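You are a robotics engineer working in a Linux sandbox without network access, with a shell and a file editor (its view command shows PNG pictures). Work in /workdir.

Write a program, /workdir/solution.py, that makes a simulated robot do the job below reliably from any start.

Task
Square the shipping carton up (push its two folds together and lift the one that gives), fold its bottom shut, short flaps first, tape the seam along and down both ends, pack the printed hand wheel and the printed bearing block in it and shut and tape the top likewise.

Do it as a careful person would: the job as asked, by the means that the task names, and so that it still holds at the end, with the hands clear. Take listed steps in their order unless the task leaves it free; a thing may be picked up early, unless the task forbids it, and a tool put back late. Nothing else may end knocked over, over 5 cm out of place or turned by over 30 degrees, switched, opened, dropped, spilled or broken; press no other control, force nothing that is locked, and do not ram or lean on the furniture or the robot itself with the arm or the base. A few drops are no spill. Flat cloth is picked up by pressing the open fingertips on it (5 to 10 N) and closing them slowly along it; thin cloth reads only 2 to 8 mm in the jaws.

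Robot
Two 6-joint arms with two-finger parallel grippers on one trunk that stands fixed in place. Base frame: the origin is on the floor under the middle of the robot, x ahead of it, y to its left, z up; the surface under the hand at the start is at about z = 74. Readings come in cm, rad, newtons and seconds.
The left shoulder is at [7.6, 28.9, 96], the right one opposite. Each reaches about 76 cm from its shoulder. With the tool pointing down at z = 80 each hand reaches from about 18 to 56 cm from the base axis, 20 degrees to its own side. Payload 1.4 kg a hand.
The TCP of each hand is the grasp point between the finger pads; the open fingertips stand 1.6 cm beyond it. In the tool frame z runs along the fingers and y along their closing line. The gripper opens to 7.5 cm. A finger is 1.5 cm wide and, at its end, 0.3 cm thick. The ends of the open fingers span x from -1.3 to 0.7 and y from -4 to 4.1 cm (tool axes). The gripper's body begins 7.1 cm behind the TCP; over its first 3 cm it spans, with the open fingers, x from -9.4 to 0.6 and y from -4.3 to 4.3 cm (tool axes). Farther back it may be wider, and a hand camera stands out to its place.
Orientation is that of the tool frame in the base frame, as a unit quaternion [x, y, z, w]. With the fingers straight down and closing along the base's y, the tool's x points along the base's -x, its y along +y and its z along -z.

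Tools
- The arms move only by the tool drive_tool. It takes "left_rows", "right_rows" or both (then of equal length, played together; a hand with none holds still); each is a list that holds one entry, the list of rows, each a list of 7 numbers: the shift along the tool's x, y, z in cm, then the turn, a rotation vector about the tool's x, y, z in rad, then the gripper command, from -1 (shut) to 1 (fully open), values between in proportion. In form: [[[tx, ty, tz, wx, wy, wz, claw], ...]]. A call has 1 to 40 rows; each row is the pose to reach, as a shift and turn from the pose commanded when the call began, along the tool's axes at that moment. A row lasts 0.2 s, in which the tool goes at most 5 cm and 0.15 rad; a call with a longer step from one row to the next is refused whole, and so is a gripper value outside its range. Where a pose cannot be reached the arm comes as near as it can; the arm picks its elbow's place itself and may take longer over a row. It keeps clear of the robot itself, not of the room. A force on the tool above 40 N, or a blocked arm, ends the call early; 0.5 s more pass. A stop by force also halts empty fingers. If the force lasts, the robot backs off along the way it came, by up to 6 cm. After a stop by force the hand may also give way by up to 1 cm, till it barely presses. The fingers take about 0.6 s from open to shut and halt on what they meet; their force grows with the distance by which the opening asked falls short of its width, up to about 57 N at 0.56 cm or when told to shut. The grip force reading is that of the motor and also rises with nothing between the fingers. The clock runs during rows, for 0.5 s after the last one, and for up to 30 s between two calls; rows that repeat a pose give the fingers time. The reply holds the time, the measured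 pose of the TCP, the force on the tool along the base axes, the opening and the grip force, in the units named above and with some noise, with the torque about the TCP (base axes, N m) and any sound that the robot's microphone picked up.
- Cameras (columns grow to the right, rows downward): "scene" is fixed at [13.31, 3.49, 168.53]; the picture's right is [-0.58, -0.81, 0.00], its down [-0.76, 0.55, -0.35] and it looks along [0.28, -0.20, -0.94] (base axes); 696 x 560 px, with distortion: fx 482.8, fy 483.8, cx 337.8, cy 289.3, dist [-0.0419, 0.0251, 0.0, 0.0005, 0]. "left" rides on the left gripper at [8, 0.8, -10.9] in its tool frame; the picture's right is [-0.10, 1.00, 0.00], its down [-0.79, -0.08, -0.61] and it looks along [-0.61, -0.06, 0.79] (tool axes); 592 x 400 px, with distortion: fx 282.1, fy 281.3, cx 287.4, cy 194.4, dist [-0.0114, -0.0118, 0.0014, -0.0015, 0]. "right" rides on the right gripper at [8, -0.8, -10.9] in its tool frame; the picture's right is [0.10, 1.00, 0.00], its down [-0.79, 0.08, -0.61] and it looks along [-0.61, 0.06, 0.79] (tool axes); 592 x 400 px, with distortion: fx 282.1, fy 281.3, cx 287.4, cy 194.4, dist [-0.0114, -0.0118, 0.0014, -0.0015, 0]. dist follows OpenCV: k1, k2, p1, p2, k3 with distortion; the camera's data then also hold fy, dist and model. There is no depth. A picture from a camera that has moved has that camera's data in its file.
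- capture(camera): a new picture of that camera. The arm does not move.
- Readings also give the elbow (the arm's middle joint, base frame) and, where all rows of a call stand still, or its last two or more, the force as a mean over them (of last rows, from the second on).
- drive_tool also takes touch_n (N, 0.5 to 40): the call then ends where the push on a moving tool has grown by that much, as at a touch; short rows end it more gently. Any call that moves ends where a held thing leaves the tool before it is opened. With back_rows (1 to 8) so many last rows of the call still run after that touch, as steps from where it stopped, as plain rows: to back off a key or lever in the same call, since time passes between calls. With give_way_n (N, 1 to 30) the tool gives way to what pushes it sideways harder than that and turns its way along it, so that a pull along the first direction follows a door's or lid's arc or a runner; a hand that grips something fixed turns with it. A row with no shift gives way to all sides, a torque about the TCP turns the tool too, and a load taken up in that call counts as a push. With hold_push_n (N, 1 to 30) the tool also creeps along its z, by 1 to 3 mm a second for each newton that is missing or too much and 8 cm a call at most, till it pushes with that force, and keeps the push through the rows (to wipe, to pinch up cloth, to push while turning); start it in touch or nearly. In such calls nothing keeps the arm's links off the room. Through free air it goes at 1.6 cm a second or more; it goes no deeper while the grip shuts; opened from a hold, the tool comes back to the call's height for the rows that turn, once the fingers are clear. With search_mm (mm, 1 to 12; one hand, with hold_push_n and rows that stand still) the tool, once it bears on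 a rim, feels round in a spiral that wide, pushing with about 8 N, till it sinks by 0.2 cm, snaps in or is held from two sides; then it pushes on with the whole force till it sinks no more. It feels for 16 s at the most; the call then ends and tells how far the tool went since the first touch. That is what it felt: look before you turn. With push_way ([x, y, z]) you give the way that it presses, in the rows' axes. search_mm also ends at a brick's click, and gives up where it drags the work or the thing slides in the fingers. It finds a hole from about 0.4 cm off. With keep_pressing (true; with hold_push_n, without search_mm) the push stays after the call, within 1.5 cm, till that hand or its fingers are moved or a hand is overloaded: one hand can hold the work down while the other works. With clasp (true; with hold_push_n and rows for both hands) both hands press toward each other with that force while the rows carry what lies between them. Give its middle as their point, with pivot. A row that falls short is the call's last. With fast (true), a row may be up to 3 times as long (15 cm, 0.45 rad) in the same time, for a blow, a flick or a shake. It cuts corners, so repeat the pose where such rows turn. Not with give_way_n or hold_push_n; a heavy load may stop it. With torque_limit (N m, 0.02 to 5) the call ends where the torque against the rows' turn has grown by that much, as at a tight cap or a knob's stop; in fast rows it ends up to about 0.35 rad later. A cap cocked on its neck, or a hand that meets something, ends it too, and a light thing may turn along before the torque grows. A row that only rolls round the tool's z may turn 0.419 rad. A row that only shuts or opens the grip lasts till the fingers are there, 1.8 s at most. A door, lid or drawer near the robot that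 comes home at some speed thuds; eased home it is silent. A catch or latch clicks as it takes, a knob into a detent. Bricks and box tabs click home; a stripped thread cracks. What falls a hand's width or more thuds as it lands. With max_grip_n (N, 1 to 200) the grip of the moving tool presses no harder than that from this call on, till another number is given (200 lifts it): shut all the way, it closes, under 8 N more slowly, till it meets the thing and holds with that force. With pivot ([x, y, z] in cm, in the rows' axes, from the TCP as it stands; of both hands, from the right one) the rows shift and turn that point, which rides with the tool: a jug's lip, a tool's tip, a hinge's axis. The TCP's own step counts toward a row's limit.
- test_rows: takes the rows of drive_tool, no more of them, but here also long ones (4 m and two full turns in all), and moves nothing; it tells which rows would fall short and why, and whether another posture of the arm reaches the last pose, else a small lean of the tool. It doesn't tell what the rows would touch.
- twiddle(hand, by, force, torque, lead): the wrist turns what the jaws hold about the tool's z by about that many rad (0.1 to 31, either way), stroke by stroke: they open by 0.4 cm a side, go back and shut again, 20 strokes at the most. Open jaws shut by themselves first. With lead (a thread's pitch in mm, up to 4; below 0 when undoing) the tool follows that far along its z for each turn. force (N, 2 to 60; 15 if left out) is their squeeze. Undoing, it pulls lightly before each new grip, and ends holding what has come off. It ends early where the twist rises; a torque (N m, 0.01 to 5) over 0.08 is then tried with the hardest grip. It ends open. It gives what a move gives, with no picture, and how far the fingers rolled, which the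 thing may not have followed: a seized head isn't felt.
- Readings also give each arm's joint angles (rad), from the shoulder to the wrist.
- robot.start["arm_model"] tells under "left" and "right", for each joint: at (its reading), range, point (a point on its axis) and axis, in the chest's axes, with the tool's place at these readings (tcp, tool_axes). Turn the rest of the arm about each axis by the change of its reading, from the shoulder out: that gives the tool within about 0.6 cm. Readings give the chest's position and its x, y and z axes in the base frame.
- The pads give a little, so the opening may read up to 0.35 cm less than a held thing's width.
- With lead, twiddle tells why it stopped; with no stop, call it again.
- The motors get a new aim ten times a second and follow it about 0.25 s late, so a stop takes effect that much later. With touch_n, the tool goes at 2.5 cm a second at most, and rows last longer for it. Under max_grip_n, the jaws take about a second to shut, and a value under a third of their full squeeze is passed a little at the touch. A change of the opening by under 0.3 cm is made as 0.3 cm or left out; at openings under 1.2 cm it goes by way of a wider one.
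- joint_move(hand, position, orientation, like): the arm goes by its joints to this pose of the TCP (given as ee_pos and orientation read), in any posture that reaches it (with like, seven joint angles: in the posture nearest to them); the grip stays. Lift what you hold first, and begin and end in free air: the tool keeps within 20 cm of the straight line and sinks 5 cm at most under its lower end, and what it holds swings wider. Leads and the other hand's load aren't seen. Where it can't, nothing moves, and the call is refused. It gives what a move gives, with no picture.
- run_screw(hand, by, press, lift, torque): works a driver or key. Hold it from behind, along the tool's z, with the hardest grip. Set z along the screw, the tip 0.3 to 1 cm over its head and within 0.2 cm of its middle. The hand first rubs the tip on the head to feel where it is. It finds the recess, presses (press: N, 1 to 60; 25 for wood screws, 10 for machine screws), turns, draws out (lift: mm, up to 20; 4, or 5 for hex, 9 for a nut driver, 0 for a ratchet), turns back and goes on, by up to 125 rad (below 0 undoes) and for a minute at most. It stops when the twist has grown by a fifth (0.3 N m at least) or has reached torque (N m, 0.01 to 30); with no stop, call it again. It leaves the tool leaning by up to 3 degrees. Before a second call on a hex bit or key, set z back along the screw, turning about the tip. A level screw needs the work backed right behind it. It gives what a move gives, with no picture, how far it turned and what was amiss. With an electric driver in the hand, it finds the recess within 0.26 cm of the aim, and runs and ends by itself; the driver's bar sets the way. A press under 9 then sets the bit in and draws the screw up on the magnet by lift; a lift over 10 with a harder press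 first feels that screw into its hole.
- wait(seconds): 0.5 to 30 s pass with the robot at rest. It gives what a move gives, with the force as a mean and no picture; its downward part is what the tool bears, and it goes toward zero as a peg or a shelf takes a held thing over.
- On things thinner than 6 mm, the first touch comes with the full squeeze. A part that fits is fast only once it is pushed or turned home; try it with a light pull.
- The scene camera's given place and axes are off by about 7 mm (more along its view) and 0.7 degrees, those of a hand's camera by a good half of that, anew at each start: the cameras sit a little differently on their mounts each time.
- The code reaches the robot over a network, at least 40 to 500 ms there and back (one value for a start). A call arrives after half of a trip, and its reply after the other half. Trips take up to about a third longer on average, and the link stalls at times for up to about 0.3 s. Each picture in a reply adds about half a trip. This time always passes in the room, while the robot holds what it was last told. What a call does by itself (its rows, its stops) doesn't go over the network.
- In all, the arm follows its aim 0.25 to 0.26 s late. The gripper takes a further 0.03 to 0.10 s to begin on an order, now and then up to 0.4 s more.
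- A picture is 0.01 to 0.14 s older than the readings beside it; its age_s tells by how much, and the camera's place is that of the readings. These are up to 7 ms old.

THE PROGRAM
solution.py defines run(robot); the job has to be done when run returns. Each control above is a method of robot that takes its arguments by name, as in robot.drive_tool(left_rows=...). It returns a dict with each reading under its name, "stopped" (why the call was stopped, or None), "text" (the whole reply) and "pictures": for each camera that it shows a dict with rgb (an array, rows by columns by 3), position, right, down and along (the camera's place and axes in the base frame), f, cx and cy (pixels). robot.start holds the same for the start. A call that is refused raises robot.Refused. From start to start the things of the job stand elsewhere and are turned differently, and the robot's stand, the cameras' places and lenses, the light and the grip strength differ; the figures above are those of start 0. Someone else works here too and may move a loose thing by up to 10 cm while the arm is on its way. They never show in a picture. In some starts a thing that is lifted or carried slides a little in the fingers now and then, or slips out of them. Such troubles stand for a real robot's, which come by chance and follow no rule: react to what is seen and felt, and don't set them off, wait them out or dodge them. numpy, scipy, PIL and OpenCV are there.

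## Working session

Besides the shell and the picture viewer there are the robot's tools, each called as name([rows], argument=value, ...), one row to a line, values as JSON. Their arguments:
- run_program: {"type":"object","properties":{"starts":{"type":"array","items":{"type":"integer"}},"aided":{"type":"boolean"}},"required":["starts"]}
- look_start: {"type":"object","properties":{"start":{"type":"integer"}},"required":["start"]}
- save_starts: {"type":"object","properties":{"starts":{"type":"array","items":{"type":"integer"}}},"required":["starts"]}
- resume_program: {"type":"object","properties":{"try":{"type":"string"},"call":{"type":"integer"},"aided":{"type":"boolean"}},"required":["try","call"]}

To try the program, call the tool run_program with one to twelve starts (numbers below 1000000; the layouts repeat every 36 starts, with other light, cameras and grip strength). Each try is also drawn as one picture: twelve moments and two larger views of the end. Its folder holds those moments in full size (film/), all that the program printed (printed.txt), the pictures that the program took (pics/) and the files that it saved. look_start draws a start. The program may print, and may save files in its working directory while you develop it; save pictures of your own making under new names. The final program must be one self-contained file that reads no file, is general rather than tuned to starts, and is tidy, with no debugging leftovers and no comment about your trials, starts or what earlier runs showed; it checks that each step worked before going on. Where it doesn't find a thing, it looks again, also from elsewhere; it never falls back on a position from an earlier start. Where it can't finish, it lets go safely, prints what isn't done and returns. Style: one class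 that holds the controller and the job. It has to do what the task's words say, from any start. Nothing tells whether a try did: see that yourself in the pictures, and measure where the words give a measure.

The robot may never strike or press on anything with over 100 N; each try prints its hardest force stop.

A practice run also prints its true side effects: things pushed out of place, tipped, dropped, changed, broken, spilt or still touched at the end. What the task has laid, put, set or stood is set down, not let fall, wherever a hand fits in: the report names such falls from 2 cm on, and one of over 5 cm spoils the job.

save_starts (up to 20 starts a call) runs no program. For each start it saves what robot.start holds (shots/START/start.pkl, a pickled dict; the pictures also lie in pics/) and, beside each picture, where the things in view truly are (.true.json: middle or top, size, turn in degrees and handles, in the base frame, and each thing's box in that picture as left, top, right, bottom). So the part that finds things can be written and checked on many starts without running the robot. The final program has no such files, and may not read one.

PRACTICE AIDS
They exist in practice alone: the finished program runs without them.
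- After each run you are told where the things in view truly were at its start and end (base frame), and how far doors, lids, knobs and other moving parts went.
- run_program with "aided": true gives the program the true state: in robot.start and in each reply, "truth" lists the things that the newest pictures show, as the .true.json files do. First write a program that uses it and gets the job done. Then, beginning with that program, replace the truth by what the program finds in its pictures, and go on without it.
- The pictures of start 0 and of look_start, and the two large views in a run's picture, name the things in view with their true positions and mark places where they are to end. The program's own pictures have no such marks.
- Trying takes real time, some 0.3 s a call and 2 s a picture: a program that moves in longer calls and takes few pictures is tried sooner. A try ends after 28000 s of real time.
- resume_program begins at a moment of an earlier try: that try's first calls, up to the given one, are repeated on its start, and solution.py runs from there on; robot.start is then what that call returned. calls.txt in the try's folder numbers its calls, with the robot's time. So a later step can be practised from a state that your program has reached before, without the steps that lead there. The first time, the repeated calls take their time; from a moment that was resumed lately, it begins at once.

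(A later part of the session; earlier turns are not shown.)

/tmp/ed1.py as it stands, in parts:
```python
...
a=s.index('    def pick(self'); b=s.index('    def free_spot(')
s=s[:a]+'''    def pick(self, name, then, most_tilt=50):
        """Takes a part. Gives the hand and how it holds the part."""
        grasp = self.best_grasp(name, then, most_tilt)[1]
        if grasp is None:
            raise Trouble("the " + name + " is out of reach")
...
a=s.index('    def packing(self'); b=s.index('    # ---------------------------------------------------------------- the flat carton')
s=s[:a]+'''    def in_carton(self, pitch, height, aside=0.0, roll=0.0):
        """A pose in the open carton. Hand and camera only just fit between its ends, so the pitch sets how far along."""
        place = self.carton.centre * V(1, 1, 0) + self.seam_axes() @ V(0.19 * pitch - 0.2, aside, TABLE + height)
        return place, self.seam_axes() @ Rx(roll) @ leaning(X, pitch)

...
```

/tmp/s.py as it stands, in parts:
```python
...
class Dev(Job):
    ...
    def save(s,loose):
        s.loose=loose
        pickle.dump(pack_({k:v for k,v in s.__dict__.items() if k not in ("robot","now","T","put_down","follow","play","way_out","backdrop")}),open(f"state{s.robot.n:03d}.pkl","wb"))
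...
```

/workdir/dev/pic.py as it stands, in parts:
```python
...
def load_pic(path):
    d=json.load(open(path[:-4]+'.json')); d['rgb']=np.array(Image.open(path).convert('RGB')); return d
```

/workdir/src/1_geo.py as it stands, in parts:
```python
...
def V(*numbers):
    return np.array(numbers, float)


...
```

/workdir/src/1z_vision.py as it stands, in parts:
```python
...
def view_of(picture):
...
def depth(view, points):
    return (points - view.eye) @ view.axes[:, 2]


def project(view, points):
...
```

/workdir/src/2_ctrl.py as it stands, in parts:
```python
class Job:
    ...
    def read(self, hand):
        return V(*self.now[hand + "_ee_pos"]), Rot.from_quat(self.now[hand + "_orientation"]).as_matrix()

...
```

run_program(starts=[380,384,371,416,329,420], aided=true)

```text
start 380: the program ran to its end; ended at 676 s after 267 calls; force stops 0; side effects: none; picture: runs/135_start380/film.png
truly, at the start (base frame, cm): shipping carton middle [42.9, -26.7, 74.2], turned -1.0 degrees; printed hand wheel middle [48.8, -9.9, 75.5], turned 41.0 degrees; shipping carton inside top [42.8, -30.9, 81.8], turned -1.0 degrees; printed bearing block middle [35.8, 3.7, 75.7], turned 122.0 degrees; shipping carton left bottom flap middle [39.7, -34.9, 74.8], turned to 0.0 degrees (shut 90.0, open 0.0); shipping carton left wall middle [39.8, -26.6, 74.8], turned to 2.0 degrees (shut 90.0, open 0.0); shipping carton front bottom flap middle [42.7, -35.3, 74.2], turned to 0.0 degrees (shut 90.0, open 0.0); shipping carton left top flap middle [40.0, -18.4, 74.8], turned to 0.0 degrees (shut 90.0, open 0.0); red tape gun middle [47.7, -49.5, 76.9], turned 14.0 degrees; shipping carton front top flap middle [43.0, -18.1, 74.2], turned to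 0.0 degrees (shut 90.0, open 0.0); shipping carton back bottom flap middle [57.7, -35.6, 75.1], turned to 0.0 degrees (shut 90.0, open 0.0); shipping carton back wall middle [57.8, -26.9, 75.1], turned to 178.0 degrees (shut 90.0, open 0.0); shipping carton back top flap middle [58.0, -18.3, 75.1], turned to 0.0 degrees (shut 90.0, open 0.0); shipping carton right top flap middle [61.0, -18.7, 74.4], turned to -0.0 degrees (shut 90.0, open 0.0); stepper driver middle [41.5, -74.0, 75.1], turned 82.0 degrees
truly, at the end (base frame, cm): shipping carton middle [39.2, -14.0, 86.4], turned -25.0 degrees; printed hand wheel middle [27.6, 5.8, 75.5], turned 99.0 degrees; shipping carton inside top [42.5, -7.0, 90.6], turned -25.0 degrees; printed bearing block middle [30.4, 0.5, 76.7], turned 123.0 degrees; shipping carton front bottom flap middle [40.5, -11.2, 93.5], turned to 53.4 degrees (shut 90.0, open 0.0); shipping carton left bottom flap middle [36.4, -4.2, 90.5], turned to 94.6 degrees (shut 90.0, open 0.0); shipping carton left wall middle [33.0, -2.5, 86.4], turned to 88.5 degrees (shut 90.0, open 0.0); shipping carton front top flap middle [39.2, -13.9, 77.8], turned to 0.5 degrees (shut 90.0, open 0.0); shipping carton right bottom flap middle [48.9, -9.9, 90.5], turned to 95.6 degrees (shut 90.0, open 0.0); shipping carton back bottom flap middle [44.8, -3.0, 93.5], turned to 53.4 degrees (shut 90.0, open 0.0); red tape gun middle [41.6, -34.4, 76.7], turned 119.0 degrees; shipping carton left top flap middle [33.0, -2.5, 78.2], turned to -0.5 degrees (shut 90.0, open 0.0); shipping carton back wall middle [46.1, -0.2, 86.4], turned to 91.5 degrees (shut 90.0, open 0.0); shipping carton back top flap middle [46.1, -0.3, 77.8], turned to 1.2 degrees (shut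 90.0, open 0.0)
truly, parts that move: shipping carton left bottom flap turns from 90 (shut) to 0 (open) degrees: 0 at the start, 0 to 158.7 on the way, 94.6 at the end; shipping carton left wall turns from 90 (shut) to 0 (open) degrees: 2 at the start, 2 to 135 on the way, 88.5 at the end; shipping carton front bottom flap turns from 90 (shut) to 0 (open) degrees: 0 at the start, -0.8 to 90.5 on the way, 53.4 at the end; shipping carton left top flap turns from 90 (shut) to 0 (open) degrees: 0 at the start, -0.6 to 0.4 on the way, -0.5 at the end; shipping carton front top flap turns from 90 (shut) to 0 (open) degrees: 0 at the start, -0.5 to 5.5 on the way, 0.5 at the end; shipping carton back bottom flap turns from 90 (shut) to 0 (open) degrees: 0 at the start, -5.5 to 90.6 on the way, 53.4 at the end; shipping carton back wall turns from 90 (shut) to 0 (open) degrees: 178 at the start, 45 to 178 on the way, 91.5 at the end; shipping carton back top flap turns from 90 (shut) to 0 (open) degrees: 0 at the start, 0 to 2.9 on the way, 1.2 at the end
no second clearing
take wheel right [ 49.  -10.5  75.5] tip [ 0.   0.  -0.6] call 27
take block left [36.   3.3 75.7] tip [-0.4  0.6 -1. ] call 37
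take block left [61.8  3.9 75.7] tip [ 0.5 -0.2 -0.8] call 58
T12 tape the bottom @199: stopped in row 34 (right hand): the held thing left the tool; the commanded tape>travel
T12 tape the bottom @226: the gun is not to be seen find_missing
T12 tape the bottom @246: the gun is not to be seen find_missing
T12 tape the bottom @266: the gun is not to be seen find_missing
Not done: could not tape the bottom nor do what comes after it. Last trouble: the gun is not to be seen

start 384: the program ran to its end; ended at 878 s after 293 calls; force stops 0; side effects: none; picture: runs/135_start384/film.png
truly, at the start (base frame, cm): shipping carton middle [53.2, -15.5, 74.2], turned -90.0 degrees; printed hand wheel middle [51.7, 12.2, 75.5], turned -105.0 degrees; shipping carton inside top [49.0, -15.5, 81.8], turned -90.0 degrees; printed bearing block middle [68.2, -0.7, 75.7], turned 129.0 degrees; shipping carton front bottom flap middle [44.6, -15.5, 74.2], turned to 0.0 degrees (shut 90.0, open 0.0); shipping carton back bottom flap middle [44.6, -30.5, 75.1], turned to 0.0 degrees (shut 90.0, open 0.0); shipping carton left bottom flap middle [45.0, -12.5, 74.8], turned to 0.0 degrees (shut 90.0, open 0.0); shipping carton back wall middle [53.2, -30.5, 75.1], turned to 178.0 degrees (shut 90.0, open 0.0); shipping carton left wall middle [53.2, -12.5, 74.8], turned to 2.0 degrees (shut 90.0, open 0.0); shipping carton left top flap middle [61.4, -12.5, 74.8], turned to 0.0 degrees (shut 90.0, open 0.0); shipping carton front top flap middle [61.8, -15.5, 74.2], turned to 0.0 degrees (shut 90.0, open 0.0); shipping carton back top flap middle [61.8, -30.5, 75.1], turned to 0.0 degrees (shut 90.0, open 0.0)
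truly, at the end (base frame, cm): shipping carton middle [44.0, -17.3, 79.0], turned 178.0 degrees; printed hand wheel middle [48.1, -7.0, 76.2], turned -110.0 degrees; shipping carton inside top [44.2, -9.6, 74.8], turned 178.0 degrees; printed bearing block middle [43.5, -12.7, 76.5], turned -1.0 degrees; shipping carton front top flap middle [44.0, -17.3, 87.6], turned to -0.1 degrees (shut 90.0, open 0.0); shipping carton left top flap middle [54.6, -9.9, 87.2], turned to -0.2 degrees (shut 90.0, open 0.0); shipping carton right top flap middle [33.2, -9.3, 87.2], turned to -0.3 degrees (shut 90.0, open 0.0); shipping carton left wall middle [54.6, -9.9, 79.0], turned to 87.5 degrees (shut 90.0, open 0.0); shipping carton front bottom flap middle [44.1, -13.5, 74.2], turned to 90.3 degrees (shut 90.0, open 0.0); red tape gun middle [50.0, -52.0, 76.9], turned 30.0 degrees; shipping carton back top flap middle [43.8, -2.0, 87.6], turned to 1.4 degrees (shut 90.0, open 0.0); shipping carton left bottom flap middle [50.7, -9.9, 74.6], turned to 90.1 degrees (shut 90.0, open 0.0); shipping carton right wall middle [33.2, -9.3, 79.0], turned to 87.5 degrees (shut 90.0, open 0.0); shipping carton right bottom flap middle [37.0, -9.2, 74.6], turned to 90.3 degrees (shut 90.0, open 0.0); shipping carton back wall middle [43.8, -1.9, 79.0], turned to 92.5 degrees (shut 90.0, open 0.0); shipping carton back bottom flap middle [43.7, -5.7, 74.2], turned to 90.4 degrees (shut 90.0, open 0.0)
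truly, parts that move: shipping carton front bottom flap turns from 90 (shut) to 0 (open) degrees: 0 at the start, -0.5 to 90.4 on the way, 90.3 at the end; shipping carton back bottom flap turns from 90 (shut) to 0 (open) degrees: 0 at the start, -6 to 90.5 on the way, 90.4 at the end; shipping carton left bottom flap turns from 90 (shut) to 0 (open) degrees: 0 at the start, -0.2 to 157 on the way, 90.1 at the end; shipping carton back wall turns from 90 (shut) to 0 (open) degrees: 178 at the start, 45 to 178 on the way, 92.5 at the end; shipping carton left wall turns from 90 (shut) to 0 (open) degrees: 2 at the start, 2 to 135 on the way, 87.5 at the end; shipping carton left top flap turns from 90 (shut) to 0 (open) degrees: 0 at the start, -6.5 to 10.7 on the way, -0.2 at the end; shipping carton front top flap turns from 90 (shut) to 0 (open) degrees: 0 at the start, -0.3 to 6 on the way, -0.1 at the end; shipping carton back top flap turns from 90 (shut) to 0 (open) degrees: 0 at the start, 0 to 3.3 on the way, 1.4 at the end
take block left [68.7 -0.6 75.7] tip [-0.8  1.2 -1.2] call 27
take block right [43.3 13.  75.7] tip [ 0.1  0.1 -0.2] call 267
take wheel right [52.3 12.4 75.5] tip [-0.5  0.2 -0.2] call 281
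END turn the carton for its short top flaps calls 293 t 877 err [0.1 0.4]
Done: the carton is packed and taped.

start 371: the program ran to its end; ended at 123 s after 69 calls; force stops 0; side effects: none; picture: runs/135_start371/film.png
truly, at the start (base frame, cm): shipping carton middle [48.9, -16.6, 74.2], turned -58.0 degrees; printed hand wheel middle [44.5, 3.3, 75.5], turned -166.0 degrees; shipping carton inside top [45.4, -18.8, 81.8], turned -58.0 degrees; printed bearing block middle [67.0, 3.2, 75.7], turned -149.0 degrees; shipping carton left bottom flap middle [40.3, -18.4, 74.8], turned to 0.0 degrees (shut 90.0, open 0.0); shipping carton front bottom flap middle [41.6, -21.2, 74.2], turned to 0.0 degrees (shut 90.0, open 0.0); shipping carton left wall middle [47.3, -14.0, 74.8], turned to 2.0 degrees (shut 90.0, open 0.0); shipping carton back bottom flap middle [49.6, -33.8, 75.1], turned to 0.0 degrees (shut 90.0, open 0.0); shipping carton back wall middle [56.9, -29.2, 75.1], turned to 178.0 degrees (shut 90.0, open 0.0); shipping carton left top flap middle [54.3, -9.6, 74.8], turned to 0.0 degrees (shut 90.0, open 0.0); shipping carton front top flap middle [56.2, -12.0, 74.2], turned to 0.0 degrees (shut 90.0, open 0.0); shipping carton back top flap middle [64.2, -24.6, 75.1], turned to 0.0 degrees (shut 90.0, open 0.0)
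truly, at the end (base frame, cm): shipping carton middle [48.9, -16.6, 74.2], turned -58.0 degrees; printed hand wheel middle [44.5, 3.3, 75.5], turned -166.0 degrees; shipping carton inside top [45.4, -18.8, 81.8], turned -58.0 degrees; printed bearing block middle [73.6, 3.5, 75.7], turned -141.0 degrees; shipping carton back bottom flap middle [49.6, -33.8, 75.1], turned to 0.0 degrees (shut 90.0, open 0.0); shipping carton back wall middle [56.9, -29.2, 75.1], turned to 178.0 degrees (shut 90.0, open 0.0); red tape gun middle [58.9, -56.9, 76.9], turned 31.0 degrees; shipping carton front bottom flap middle [41.6, -21.2, 74.2], turned to 0.0 degrees (shut 90.0, open 0.0); shipping carton left bottom flap middle [40.3, -18.4, 74.8], turned to 0.0 degrees (shut 90.0, open 0.0); shipping carton back top flap middle [64.2, -24.6, 75.1], turned to 0.0 degrees (shut 90.0, open 0.0); shipping carton left wall middle [47.3, -14.0, 74.8], turned to 2.0 degrees (shut 90.0, open 0.0); shipping carton front top flap middle [56.2, -12.0, 74.2], turned to 0.0 degrees (shut 90.0, open 0.0); shipping carton left top flap middle [54.3, -9.6, 74.8], turned to 0.0 degrees (shut 90.0, open 0.0); stepper driver middle [51.5, -74.0, 75.1], turned 82.0 degrees; stepper driver middle [58.9, -74.0, 75.1], turned -5.0 degrees; stepper driver middle [47.7, -79.5, 75.1], turned -90.0 degrees
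truly, parts that move: shipping carton left bottom flap turns from 90 (shut) to 0 (open) degrees: 0 at the start, 0 to 0 on the way, 0 at the end; shipping carton front bottom flap turns from 90 (shut) to 0 (open) degrees: 0 at the start, 0 to 0 on the way, 0 at the end; shipping carton left wall turns from 90 (shut) to 0 (open) degrees: 2 at the start, 2 to 2 on the way, 2 at the end; shipping carton back bottom flap turns from 90 (shut) to 0 (open) degrees: 0 at the start, 0 to 0 on the way, 0 at the end; shipping carton back wall turns from 90 (shut) to 0 (open) degrees: 178 at the start, 178 to 178 on the way, 178 at the end; shipping carton left top flap turns from 90 (shut) to 0 (open) degrees: 0 at the start, 0 to 0 on the way, 0 at the end; shipping carton front top flap turns from 90 (shut) to 0 (open) degrees: 0 at the start, 0 to 0 on the way, 0 at the end; shipping carton back top flap turns from 90 (shut) to 0 (open) degrees: 0 at the start, 0 to 0 on the way, 0 at the end
T1 open the flat carton @27: the block was moved open_up>make_room>clear_away>store>pick>see_close
T2 open the flat carton @30: the block is out of reach open_up>make_room>clear_away>store
take block left [71.4  3.9 75.7] tip [-2.2 -1.7 -0.6] call 34
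T3 open the flat carton @37: the fingers missed the block open_up>make_room>clear_away>store>pick>take
T4 open the flat carton @42: the block is out of reach open_up>make_room>clear_away>store
T5 open the flat carton @44: the block is out of reach open_up>make_room>clear_away>store
T6 open the flat carton @46: the block is out of reach open_up>make_room>clear_away>store
T7 open the flat carton @48: the block is out of reach open_up>make_room>clear_away>store
T8 open the flat carton @50: the block is out of reach open_up>make_room>clear_away>store
T9 open the flat carton @52: the block is out of reach open_up>make_room>clear_away>store
T10 open the flat carton @54: the block is out of reach open_up>make_room>clear_away>store
T11 open the flat carton @56: the block is out of reach open_up>make_room>clear_away>store
T12 open the flat carton @58: the block is out of reach open_up>make_room>clear_away>store
T13 open the flat carton @60: the block is out of reach open_up>make_room>clear_away>store
T14 open the flat carton @62: the block is out of reach open_up>make_room>clear_away>store
T15 open the flat carton @64: the block is out of reach open_up>make_room>clear_away>store
T16 open the flat carton @66: the block is out of reach open_up>make_room>clear_away>store
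Not done: could not open the flat carton nor do what comes after it. Last trouble: the block is out of reach

start 416: the program ran to its end; ended at 940 s after 330 calls; force stops 0; side effects: none; picture: runs/135_start416/film.png
truly, at the start (base frame, cm): shipping carton middle [42.9, -26.7, 74.2], turned -1.0 degrees; printed hand wheel middle [48.8, -9.9, 75.5], turned 41.0 degrees; shipping carton inside top [42.8, -30.9, 81.8], turned -1.0 degrees; printed bearing block middle [35.8, 3.7, 75.7], turned 122.0 degrees; shipping carton left wall middle [39.8, -26.6, 74.8], turned to 2.0 degrees (shut 90.0, open 0.0); shipping carton left bottom flap middle [39.7, -34.9, 74.8], turned to 0.0 degrees (shut 90.0, open 0.0); shipping carton front bottom flap middle [42.7, -35.3, 74.2], turned to 0.0 degrees (shut 90.0, open 0.0); shipping carton left top flap middle [40.0, -18.4, 74.8], turned to 0.0 degrees (shut 90.0, open 0.0); shipping carton front top flap middle [43.0, -18.1, 74.2], turned to 0.0 degrees (shut 90.0, open 0.0); red tape gun middle [47.7, -49.5, 76.9], turned 14.0 degrees; shipping carton back wall middle [57.8, -26.9, 75.1], turned to 178.0 degrees (shut 90.0, open 0.0); shipping carton back bottom flap middle [57.7, -35.6, 75.1], turned to 0.0 degrees (shut 90.0, open 0.0); shipping carton back top flap middle [58.0, -18.3, 75.1], turned to 0.0 degrees (shut 90.0, open 0.0)
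truly, at the end (base frame, cm): shipping carton middle [44.1, -19.8, 79.0], turned 180.0 degrees; printed hand wheel middle [44.5, -9.8, 75.9], turned 27.0 degrees; shipping carton inside top [44.1, -12.1, 74.8], turned 180.0 degrees; printed bearing block middle [45.3, -16.4, 76.6], turned -3.0 degrees; shipping carton front top flap middle [44.1, -19.8, 87.6], turned to -0.3 degrees (shut 90.0, open 0.0); shipping carton right top flap middle [33.5, -12.1, 87.2], turned to 0.7 degrees (shut 90.0, open 0.0); shipping carton left top flap middle [54.7, -12.2, 87.2], turned to 0.9 degrees (shut 90.0, open 0.0); shipping carton right wall middle [33.4, -12.1, 79.0], turned to 89.8 degrees (shut 90.0, open 0.0); red tape gun middle [40.8, -48.7, 76.9], turned 24.0 degrees; shipping carton back top flap middle [44.1, -4.4, 87.6], turned to -0.1 degrees (shut 90.0, open 0.0); shipping carton front bottom flap middle [44.1, -16.0, 74.2], turned to 90.6 degrees (shut 90.0, open 0.0); shipping carton right bottom flap middle [37.2, -12.1, 74.9], turned to 94.4 degrees (shut 90.0, open 0.0); shipping carton left wall middle [54.8, -12.2, 79.0], turned to 89.8 degrees (shut 90.0, open 0.0); shipping carton left bottom flap middle [51.0, -12.2, 74.8], turned to 93.6 degrees (shut 90.0, open 0.0); shipping carton back wall middle [44.1, -4.4, 79.0], turned to 90.2 degrees (shut 90.0, open 0.0); shipping carton back bottom flap middle [44.1, -8.3, 74.2], turned to 90.6 degrees (shut 90.0, open 0.0)
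truly, parts that move: shipping carton left wall turns from 90 (shut) to 0 (open) degrees: 2 at the start, 2 to 135 on the way, 89.8 at the end; shipping carton left bottom flap turns from 90 (shut) to 0 (open) degrees: 0 at the start, -0.2 to 159.1 on the way, 93.6 at the end; shipping carton front bottom flap turns from 90 (shut) to 0 (open) degrees: 0 at the start, 0 to 90.7 on the way, 90.6 at the end; shipping carton left top flap turns from 90 (shut) to 0 (open) degrees: 0 at the start, -5.9 to 6.1 on the way, 0.9 at the end; shipping carton front top flap turns from 90 (shut) to 0 (open) degrees: 0 at the start, -0.7 to 3.2 on the way, -0.3 at the end; shipping carton back wall turns from 90 (shut) to 0 (open) degrees: 178 at the start, 45 to 178 on the way, 90.2 at the end; shipping carton back bottom flap turns from 90 (shut) to 0 (open) degrees: 0 at the start, -4.5 to 90.7 on the way, 90.6 at the end; shipping carton back top flap turns from 90 (shut) to 0 (open) degrees: 0 at the start, -0.1 to 2.9 on the way, -0.1 at the end
take wheel right [ 48.7 -10.2  75.5] tip [ 0.   0.  -0.6] call 27
take block left [35.8  3.2 75.7] tip [-0.4  0.6 -1. ] call 37
T5 move the parts out of  @106: the wheel was moved clear_away>store>pick>see_close
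take block left [61.7  4.3 75.7] tip [-0.5  0.4 -1. ] call 284
take block right [47.8  4.2 75.7] tip [ 0.9 -1.2 -1. ] call 294
turn in pack [ 44.7 -12.1   0. ]
take wheel right [25.9 -2.9 75.5] tip [ 0.   0.  -0.6] call 318
END turn the carton for its short top flaps calls 330 t 939 err [ 0.1 -0.4]
Done: the carton is packed and taped.

start 329: the program ran to its end; ended at 773 s after 297 calls; force stops 0; side effects: none; picture: runs/135_start329/film.png
truly, at the start (base frame, cm): shipping carton middle [43.2, -20.5, 74.2], turned -90.0 degrees; printed hand wheel middle [30.4, 1.7, 75.5], turned -97.0 degrees; shipping carton inside top [39.0, -20.5, 81.8], turned -90.0 degrees; printed bearing block middle [53.9, -5.1, 75.7], turned -125.0 degrees; shipping carton back bottom flap middle [34.6, -35.5, 75.1], turned to 0.0 degrees (shut 90.0, open 0.0); shipping carton back wall middle [43.2, -35.5, 75.1], turned to 178.0 degrees (shut 90.0, open 0.0); shipping carton front bottom flap middle [34.6, -20.5, 74.2], turned to 0.0 degrees (shut 90.0, open 0.0); shipping carton left bottom flap middle [35.0, -17.5, 74.8], turned to 0.0 degrees (shut 90.0, open 0.0); shipping carton back top flap middle [51.8, -35.5, 75.1], turned to 0.0 degrees (shut 90.0, open 0.0); shipping carton left wall middle [43.2, -17.5, 74.8], turned to 2.0 degrees (shut 90.0, open 0.0); shipping carton front top flap middle [51.8, -20.5, 74.2], turned to 0.0 degrees (shut 90.0, open 0.0); shipping carton left top flap middle [51.4, -17.5, 74.8], turned to 0.0 degrees (shut 90.0, open 0.0); red tape gun middle [46.6, -59.1, 76.9], turned 10.0 degrees
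truly, at the end (base frame, cm): shipping carton middle [39.2, -17.1, 79.0], turned -180.0 degrees; printed hand wheel middle [38.4, -6.5, 75.9], turned 105.0 degrees; shipping carton inside top [39.2, -9.5, 74.8], turned -180.0 degrees; printed bearing block middle [43.5, -12.6, 76.6], turned -174.0 degrees; shipping carton front top flap middle [39.2, -17.1, 87.6], turned to -0.0 degrees (shut 90.0, open 0.0); shipping carton right top flap middle [28.2, -9.5, 87.2], turned to -0.8 degrees (shut 90.0, open 0.0); shipping carton left top flap middle [49.6, -9.4, 87.2], turned to 0.2 degrees (shut 90.0, open 0.0); shipping carton front bottom flap middle [39.2, -13.3, 74.2], turned to 90.4 degrees (shut 90.0, open 0.0); shipping carton right wall middle [28.3, -9.5, 79.0], turned to 88.2 degrees (shut 90.0, open 0.0); shipping carton back top flap middle [38.7, -1.8, 87.6], turned to 1.2 degrees (shut 90.0, open 0.0); shipping carton left wall middle [49.6, -9.4, 79.0], turned to 88.2 degrees (shut 90.0, open 0.0); shipping carton right bottom flap middle [32.1, -9.4, 74.8], turned to 94.0 degrees (shut 90.0, open 0.0); shipping carton left bottom flap middle [45.8, -9.5, 74.6], turned to 91.3 degrees (shut 90.0, open 0.0); red tape gun middle [40.2, -57.2, 76.9], turned 20.0 degrees; shipping carton back wall middle [38.7, -1.8, 79.0], turned to 91.8 degrees (shut 90.0, open 0.0); shipping carton back bottom flap middle [38.7, -5.6, 74.2], turned to 90.5 degrees (shut 90.0, open 0.0)
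truly, parts that move: shipping carton back bottom flap turns from 90 (shut) to 0 (open) degrees: 0 at the start, -5.5 to 90.6 on the way, 90.5 at the end; shipping carton back wall turns from 90 (shut) to 0 (open) degrees: 178 at the start, 45 to 178 on the way, 91.8 at the end; shipping carton front bottom flap turns from 90 (shut) to 0 (open) degrees: 0 at the start, -0.1 to 90.5 on the way, 90.4 at the end; shipping carton left bottom flap turns from 90 (shut) to 0 (open) degrees: 0 at the start, -0.3 to 158 on the way, 91.3 at the end; shipping carton back top flap turns from 90 (shut) to 0 (open) degrees: 0 at the start, 0 to 2.2 on the way, 1.2 at the end; shipping carton left wall turns from 90 (shut) to 0 (open) degrees: 2 at the start, 2 to 135 on the way, 88.2 at the end; shipping carton front top flap turns from 90 (shut) to 0 (open) degrees: 0 at the start, -0.3 to 3.2 on the way, -0 at the end; shipping carton left top flap turns from 90 (shut) to 0 (open) degrees: 0 at the start, -5.2 to 7.7 on the way, 0.2 at the end
take block right [53.3 -5.2 75.7] tip [ 0.2  0.3 -0.8] call 27
take wheel left [30.1  1.6 75.5] tip [ 0.1 -0.1  0. ] call 90
take block right [54.8  5.5 75.7] tip [ 0.4  0.1 -0.8] call 269
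take wheel right [45.6  6.8 75.5] tip [0.1 0.1 0. ] call 284
END turn the carton for its short top flaps calls 297 t 772 err [-0.5  0. ]
Done: the carton is packed and taped.

start 420: the program ran to its end; ended at 790 s after 292 calls; force stops 0; side effects: none; picture: runs/135_start420/film.png
truly, at the start (base frame, cm): shipping carton middle [53.2, -15.5, 74.2], turned -90.0 degrees; printed hand wheel middle [51.7, 12.2, 75.5], turned -105.0 degrees; shipping carton inside top [49.0, -15.5, 81.8], turned -90.0 degrees; printed bearing block middle [68.2, -0.7, 75.7], turned 129.0 degrees; shipping carton front bottom flap middle [44.6, -15.5, 74.2], turned to 0.0 degrees (shut 90.0, open 0.0); shipping carton left bottom flap middle [45.0, -12.5, 74.8], turned to 0.0 degrees (shut 90.0, open 0.0); shipping carton back bottom flap middle [44.6, -30.5, 75.1], turned to 0.0 degrees (shut 90.0, open 0.0); shipping carton left wall middle [53.2, -12.5, 74.8], turned to 2.0 degrees (shut 90.0, open 0.0); shipping carton back wall middle [53.2, -30.5, 75.1], turned to 178.0 degrees (shut 90.0, open 0.0); shipping carton left top flap middle [61.4, -12.5, 74.8], turned to 0.0 degrees (shut 90.0, open 0.0); shipping carton front top flap middle [61.8, -15.5, 74.2], turned to 0.0 degrees (shut 90.0, open 0.0); shipping carton back top flap middle [61.8, -30.5, 75.1], turned to 0.0 degrees (shut 90.0, open 0.0)
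truly, at the end (base frame, cm): shipping carton middle [43.0, -16.9, 79.0], turned 178.0 degrees; printed hand wheel middle [47.0, -7.1, 76.3], turned -110.0 degrees; shipping carton inside top [43.3, -9.3, 74.8], turned 178.0 degrees; printed bearing block middle [43.6, -12.8, 76.3], turned 0.0 degrees; shipping carton front top flap middle [43.0, -16.9, 87.6], turned to 0.2 degrees (shut 90.0, open 0.0); shipping carton left top flap middle [53.7, -9.7, 87.2], turned to 0.3 degrees (shut 90.0, open 0.0); shipping carton right top flap middle [32.3, -8.9, 87.2], turned to -1.5 degrees (shut 90.0, open 0.0); shipping carton left wall middle [53.7, -9.7, 79.0], turned to 88.1 degrees (shut 90.0, open 0.0); shipping carton front bottom flap middle [43.1, -13.1, 74.2], turned to 90.4 degrees (shut 90.0, open 0.0); red tape gun middle [49.7, -52.6, 76.9], turned 30.0 degrees; shipping carton back top flap middle [43.1, -1.6, 87.6], turned to 0.9 degrees (shut 90.0, open 0.0); shipping carton left bottom flap middle [49.9, -9.6, 74.6], turned to 90.5 degrees (shut 90.0, open 0.0); shipping carton right wall middle [32.4, -8.8, 79.0], turned to 88.1 degrees (shut 90.0, open 0.0); shipping carton right bottom flap middle [36.2, -8.9, 74.7], turned to 92.5 degrees (shut 90.0, open 0.0); shipping carton back wall middle [43.1, -1.6, 79.0], turned to 91.9 degrees (shut 90.0, open 0.0); shipping carton back bottom flap middle [43.0, -5.4, 74.2], turned to 90.4 degrees (shut 90.0, open 0.0)
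truly, parts that move: shipping carton front bottom flap turns from 90 (shut) to 0 (open) degrees: 0 at the start, -0.5 to 90.5 on the way, 90.4 at the end; shipping carton left bottom flap turns from 90 (shut) to 0 (open) degrees: 0 at the start, -0.1 to 158.4 on the way, 90.5 at the end; shipping carton back bottom flap turns from 90 (shut) to 0 (open) degrees: 0 at the start, -6.7 to 90.5 on the way, 90.4 at the end; shipping carton left wall turns from 90 (shut) to 0 (open) degrees: 2 at the start, 2 to 135 on the way, 88.1 at the end; shipping carton back wall turns from 90 (shut) to 0 (open) degrees: 178 at the start, 45 to 178 on the way, 91.9 at the end; shipping carton left top flap turns from 90 (shut) to 0 (open) degrees: 0 at the start, -6.5 to 11.4 on the way, 0.3 at the end; shipping carton front top flap turns from 90 (shut) to 0 (open) degrees: 0 at the start, -0.7 to 5.7 on the way, 0.2 at the end; shipping carton back top flap turns from 90 (shut) to 0 (open) degrees: 0 at the start, 0 to 3 on the way, 0.9 at the end
take block left [69.2 -1.2 75.7] tip [-0.2  0.5 -0.4] call 27
take block left [59.5 10.9 75.7] tip [ 0.4 -0.1 -0.8] call 255
take block right [44.7  5.7 75.7] tip [ 0.2 -0.1 -0.8] call 265
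take wheel right [51.5 12.1 75.5] tip [0.4 0.2 0. ] call 279
END turn the carton for its short top flaps calls 292 t 789 err [-0.2 -0.1]
Done: the carton is packed and taped.
```

```bash
cd /workdir && cat > /tmp/t7.py <<'E'
exec(open('/workdir/dev/pic.py').read())
fs=sorted(glob.glob('/workdir/runs/135_start380/pics/*.png'))
sel=[f for f in fs if int(f.split('/')[-1][:3])>222][:9]; print([f.split('/')[-1] for f in sel])
ims=[]
for f in sel[:6]:
    p=load_pic(f); v=view_of(p)
    if 'scene' in f:
        c=V(42,-32,76); px=project(v,c); k=18*v.lens[0]/depth(v,c)
        im=cv2.resize(cv2.getRectSubPix(p['rgb'],(int(2.5*k),int(2*k)),tuple(map(float,px))),(420,336),interpolation=cv2.INTER_CUBIC)
    else: im=cv2.resize(p['rgb'],(420,336))
    ims.append(np.uint8(255*(im/255)**0.7))
Image.fromarray(np.vstack([np.hstack(ims[i:i+3]) for i in range(0,len(ims),3)])).save('/tmp/a.png')
E
python3 /tmp/t7.py; grep -A6 "^\[198\]" runs/135_start380/log.txt | cut -c1-260; sed -n 252,285p src/1z_vision.py; cat runs/128*/printed.txt | grep -v "gun found" | cut -c1-140 | grep -i "not \|left the"
```

```text
['223_scene.png', '235_scene.png', '238_scene.png', '242_right.png', '243_scene.png', '246_right.png', '247_scene.png', '250_right.png', '251_scene.png']
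[198] drive t=581.6 l3 [38.9 -4.8 92.5] F[-0.3 -0.3 18.1] w4.92 
        c=[42.8 -7.1 86.4] up=-t yaw=154 tilt=0 sh=89 fl=90 95 91 96|-0 -0 2 -
[199] drive t=590.1 r40 [ 47.1 -34.4 113.4] F[-0.2 -0.1 -0.4] w0.0 heard: thud STOP stopped in row 34 (right hand): the held thing left the tool; the commanded pose is now the measured one
        c=[42.8 -7.1 86.4] up=-t yaw=154 tilt=0 sh=89 fl=79 95 79 96|-0 -0 2 -
  # T12 tape the bottom @199: stopped in row 34 (right hand): the held thing left the tool; the commanded tape>travel
  # LOOSE
[200] wait t=591.8 
def spot(view, name, low, high, yaws):
    """Looks for a thing between two corners of the table. Gives the share of it that shows, its place and its yaw."""
    looks = [(colour(view), bodies) for colour, bodies in LOOKS[name]]
    size = np.ptp(np.vstack(looks[0][1]), axis=0).max()
    step = 0.6 + size / 30
    places = V(*product(np.arange(low[0], high[0], step), np.arange(low[1], high[1], step), [TABLE]))
    probes = [np.vstack([body.mean(0) + share * (body[::len(body) // 9 + 1] - body.mean(0))
                         for body in bodies for share in (0.3, 0.75)]) for _, bodies in looks]
    scores = [sum(sample(evidence, project(view, places[:, None] + points @ Rz(yaw).T)).mean(1)
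                  for (evidence, _), points in zip(looks, probes)) for yaw in yaws]
    turn, place = np.unravel_index(np.argmax(scores), np.shape(scores))

    def merit(x, looks=looks):
        return sum(cover(evidence, [project(view, V(x[0], x[1], TABLE) + body @ Rz(x[2]).T) for body in bodies])
                   for evidence, bodies in looks)
    best, x = climb(merit, V(*places[place, :2], yaws[turn]), (step, step, np.ptp(yaws[:2]) / 2), 12, 24)

    def area(body):
        return cv2.contourArea(cv2.convexHull(np.float32(project(view, V(x[0], x[1], TABLE) + body @ Rz(x[2]).T))))
    framed = [merit(x, [(np.ones_like(view.open), bodies)]) for _, bodies in looks]
    if name == "gun":  # a sheen may pale its roll, and only its handle tells how it is turned
        whole = best / max(sum(framed), 2.5 * area(HANDLE), 30)
        red_parts = merit(x, looks[:1]) / max(framed[0], 1.2 * area(HANDLE), 30)
        share = min(max(whole, red_parts - 0.15), 1.6 * merit(x, [(looks[0][0], [HANDLE])]) / max(area(HANDLE), 30))
    else:
        share = best / max(sum(framed), 0.4 * sum(area(body) for _, bodies in looks for body in bodies), 30)
    return share, V(x[0], x[1], TABLE), x[2]


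def table_edges(view):
    """The near edge's x and the left edge's y, where the grey top gives way to the floor."""
    warm = view.red + view.yellow
    top = ramp(np.abs(warm), 0.25, 0.15) * ramp(view.bright, -1.1, -0.7)
    floor = np.maximum(ramp(view.red - 0.5 * view.yellow, 0.1, 0.18) * ramp(view.yellow, 0.05, 0.15),
T11 tape the bottom @201: the gun is not to be seen find_missing>find
T11 tape the bottom @221: the gun is not to be seen find_missing>find
T11 tape the bottom @241: the gun is not to be seen find_missing>find
Not done: could not tape the bottom nor do what comes after it. Last trouble: the gun is not to be seen
T16 pack the wheel @323: stopped in row 5 (right hand): the held thing left the tool; the commanded  pack>enter>travel
T23 tape the top @415: stopped in row 7 (right hand): the held thing left the tool; the commanded  tape>lift_gun
```

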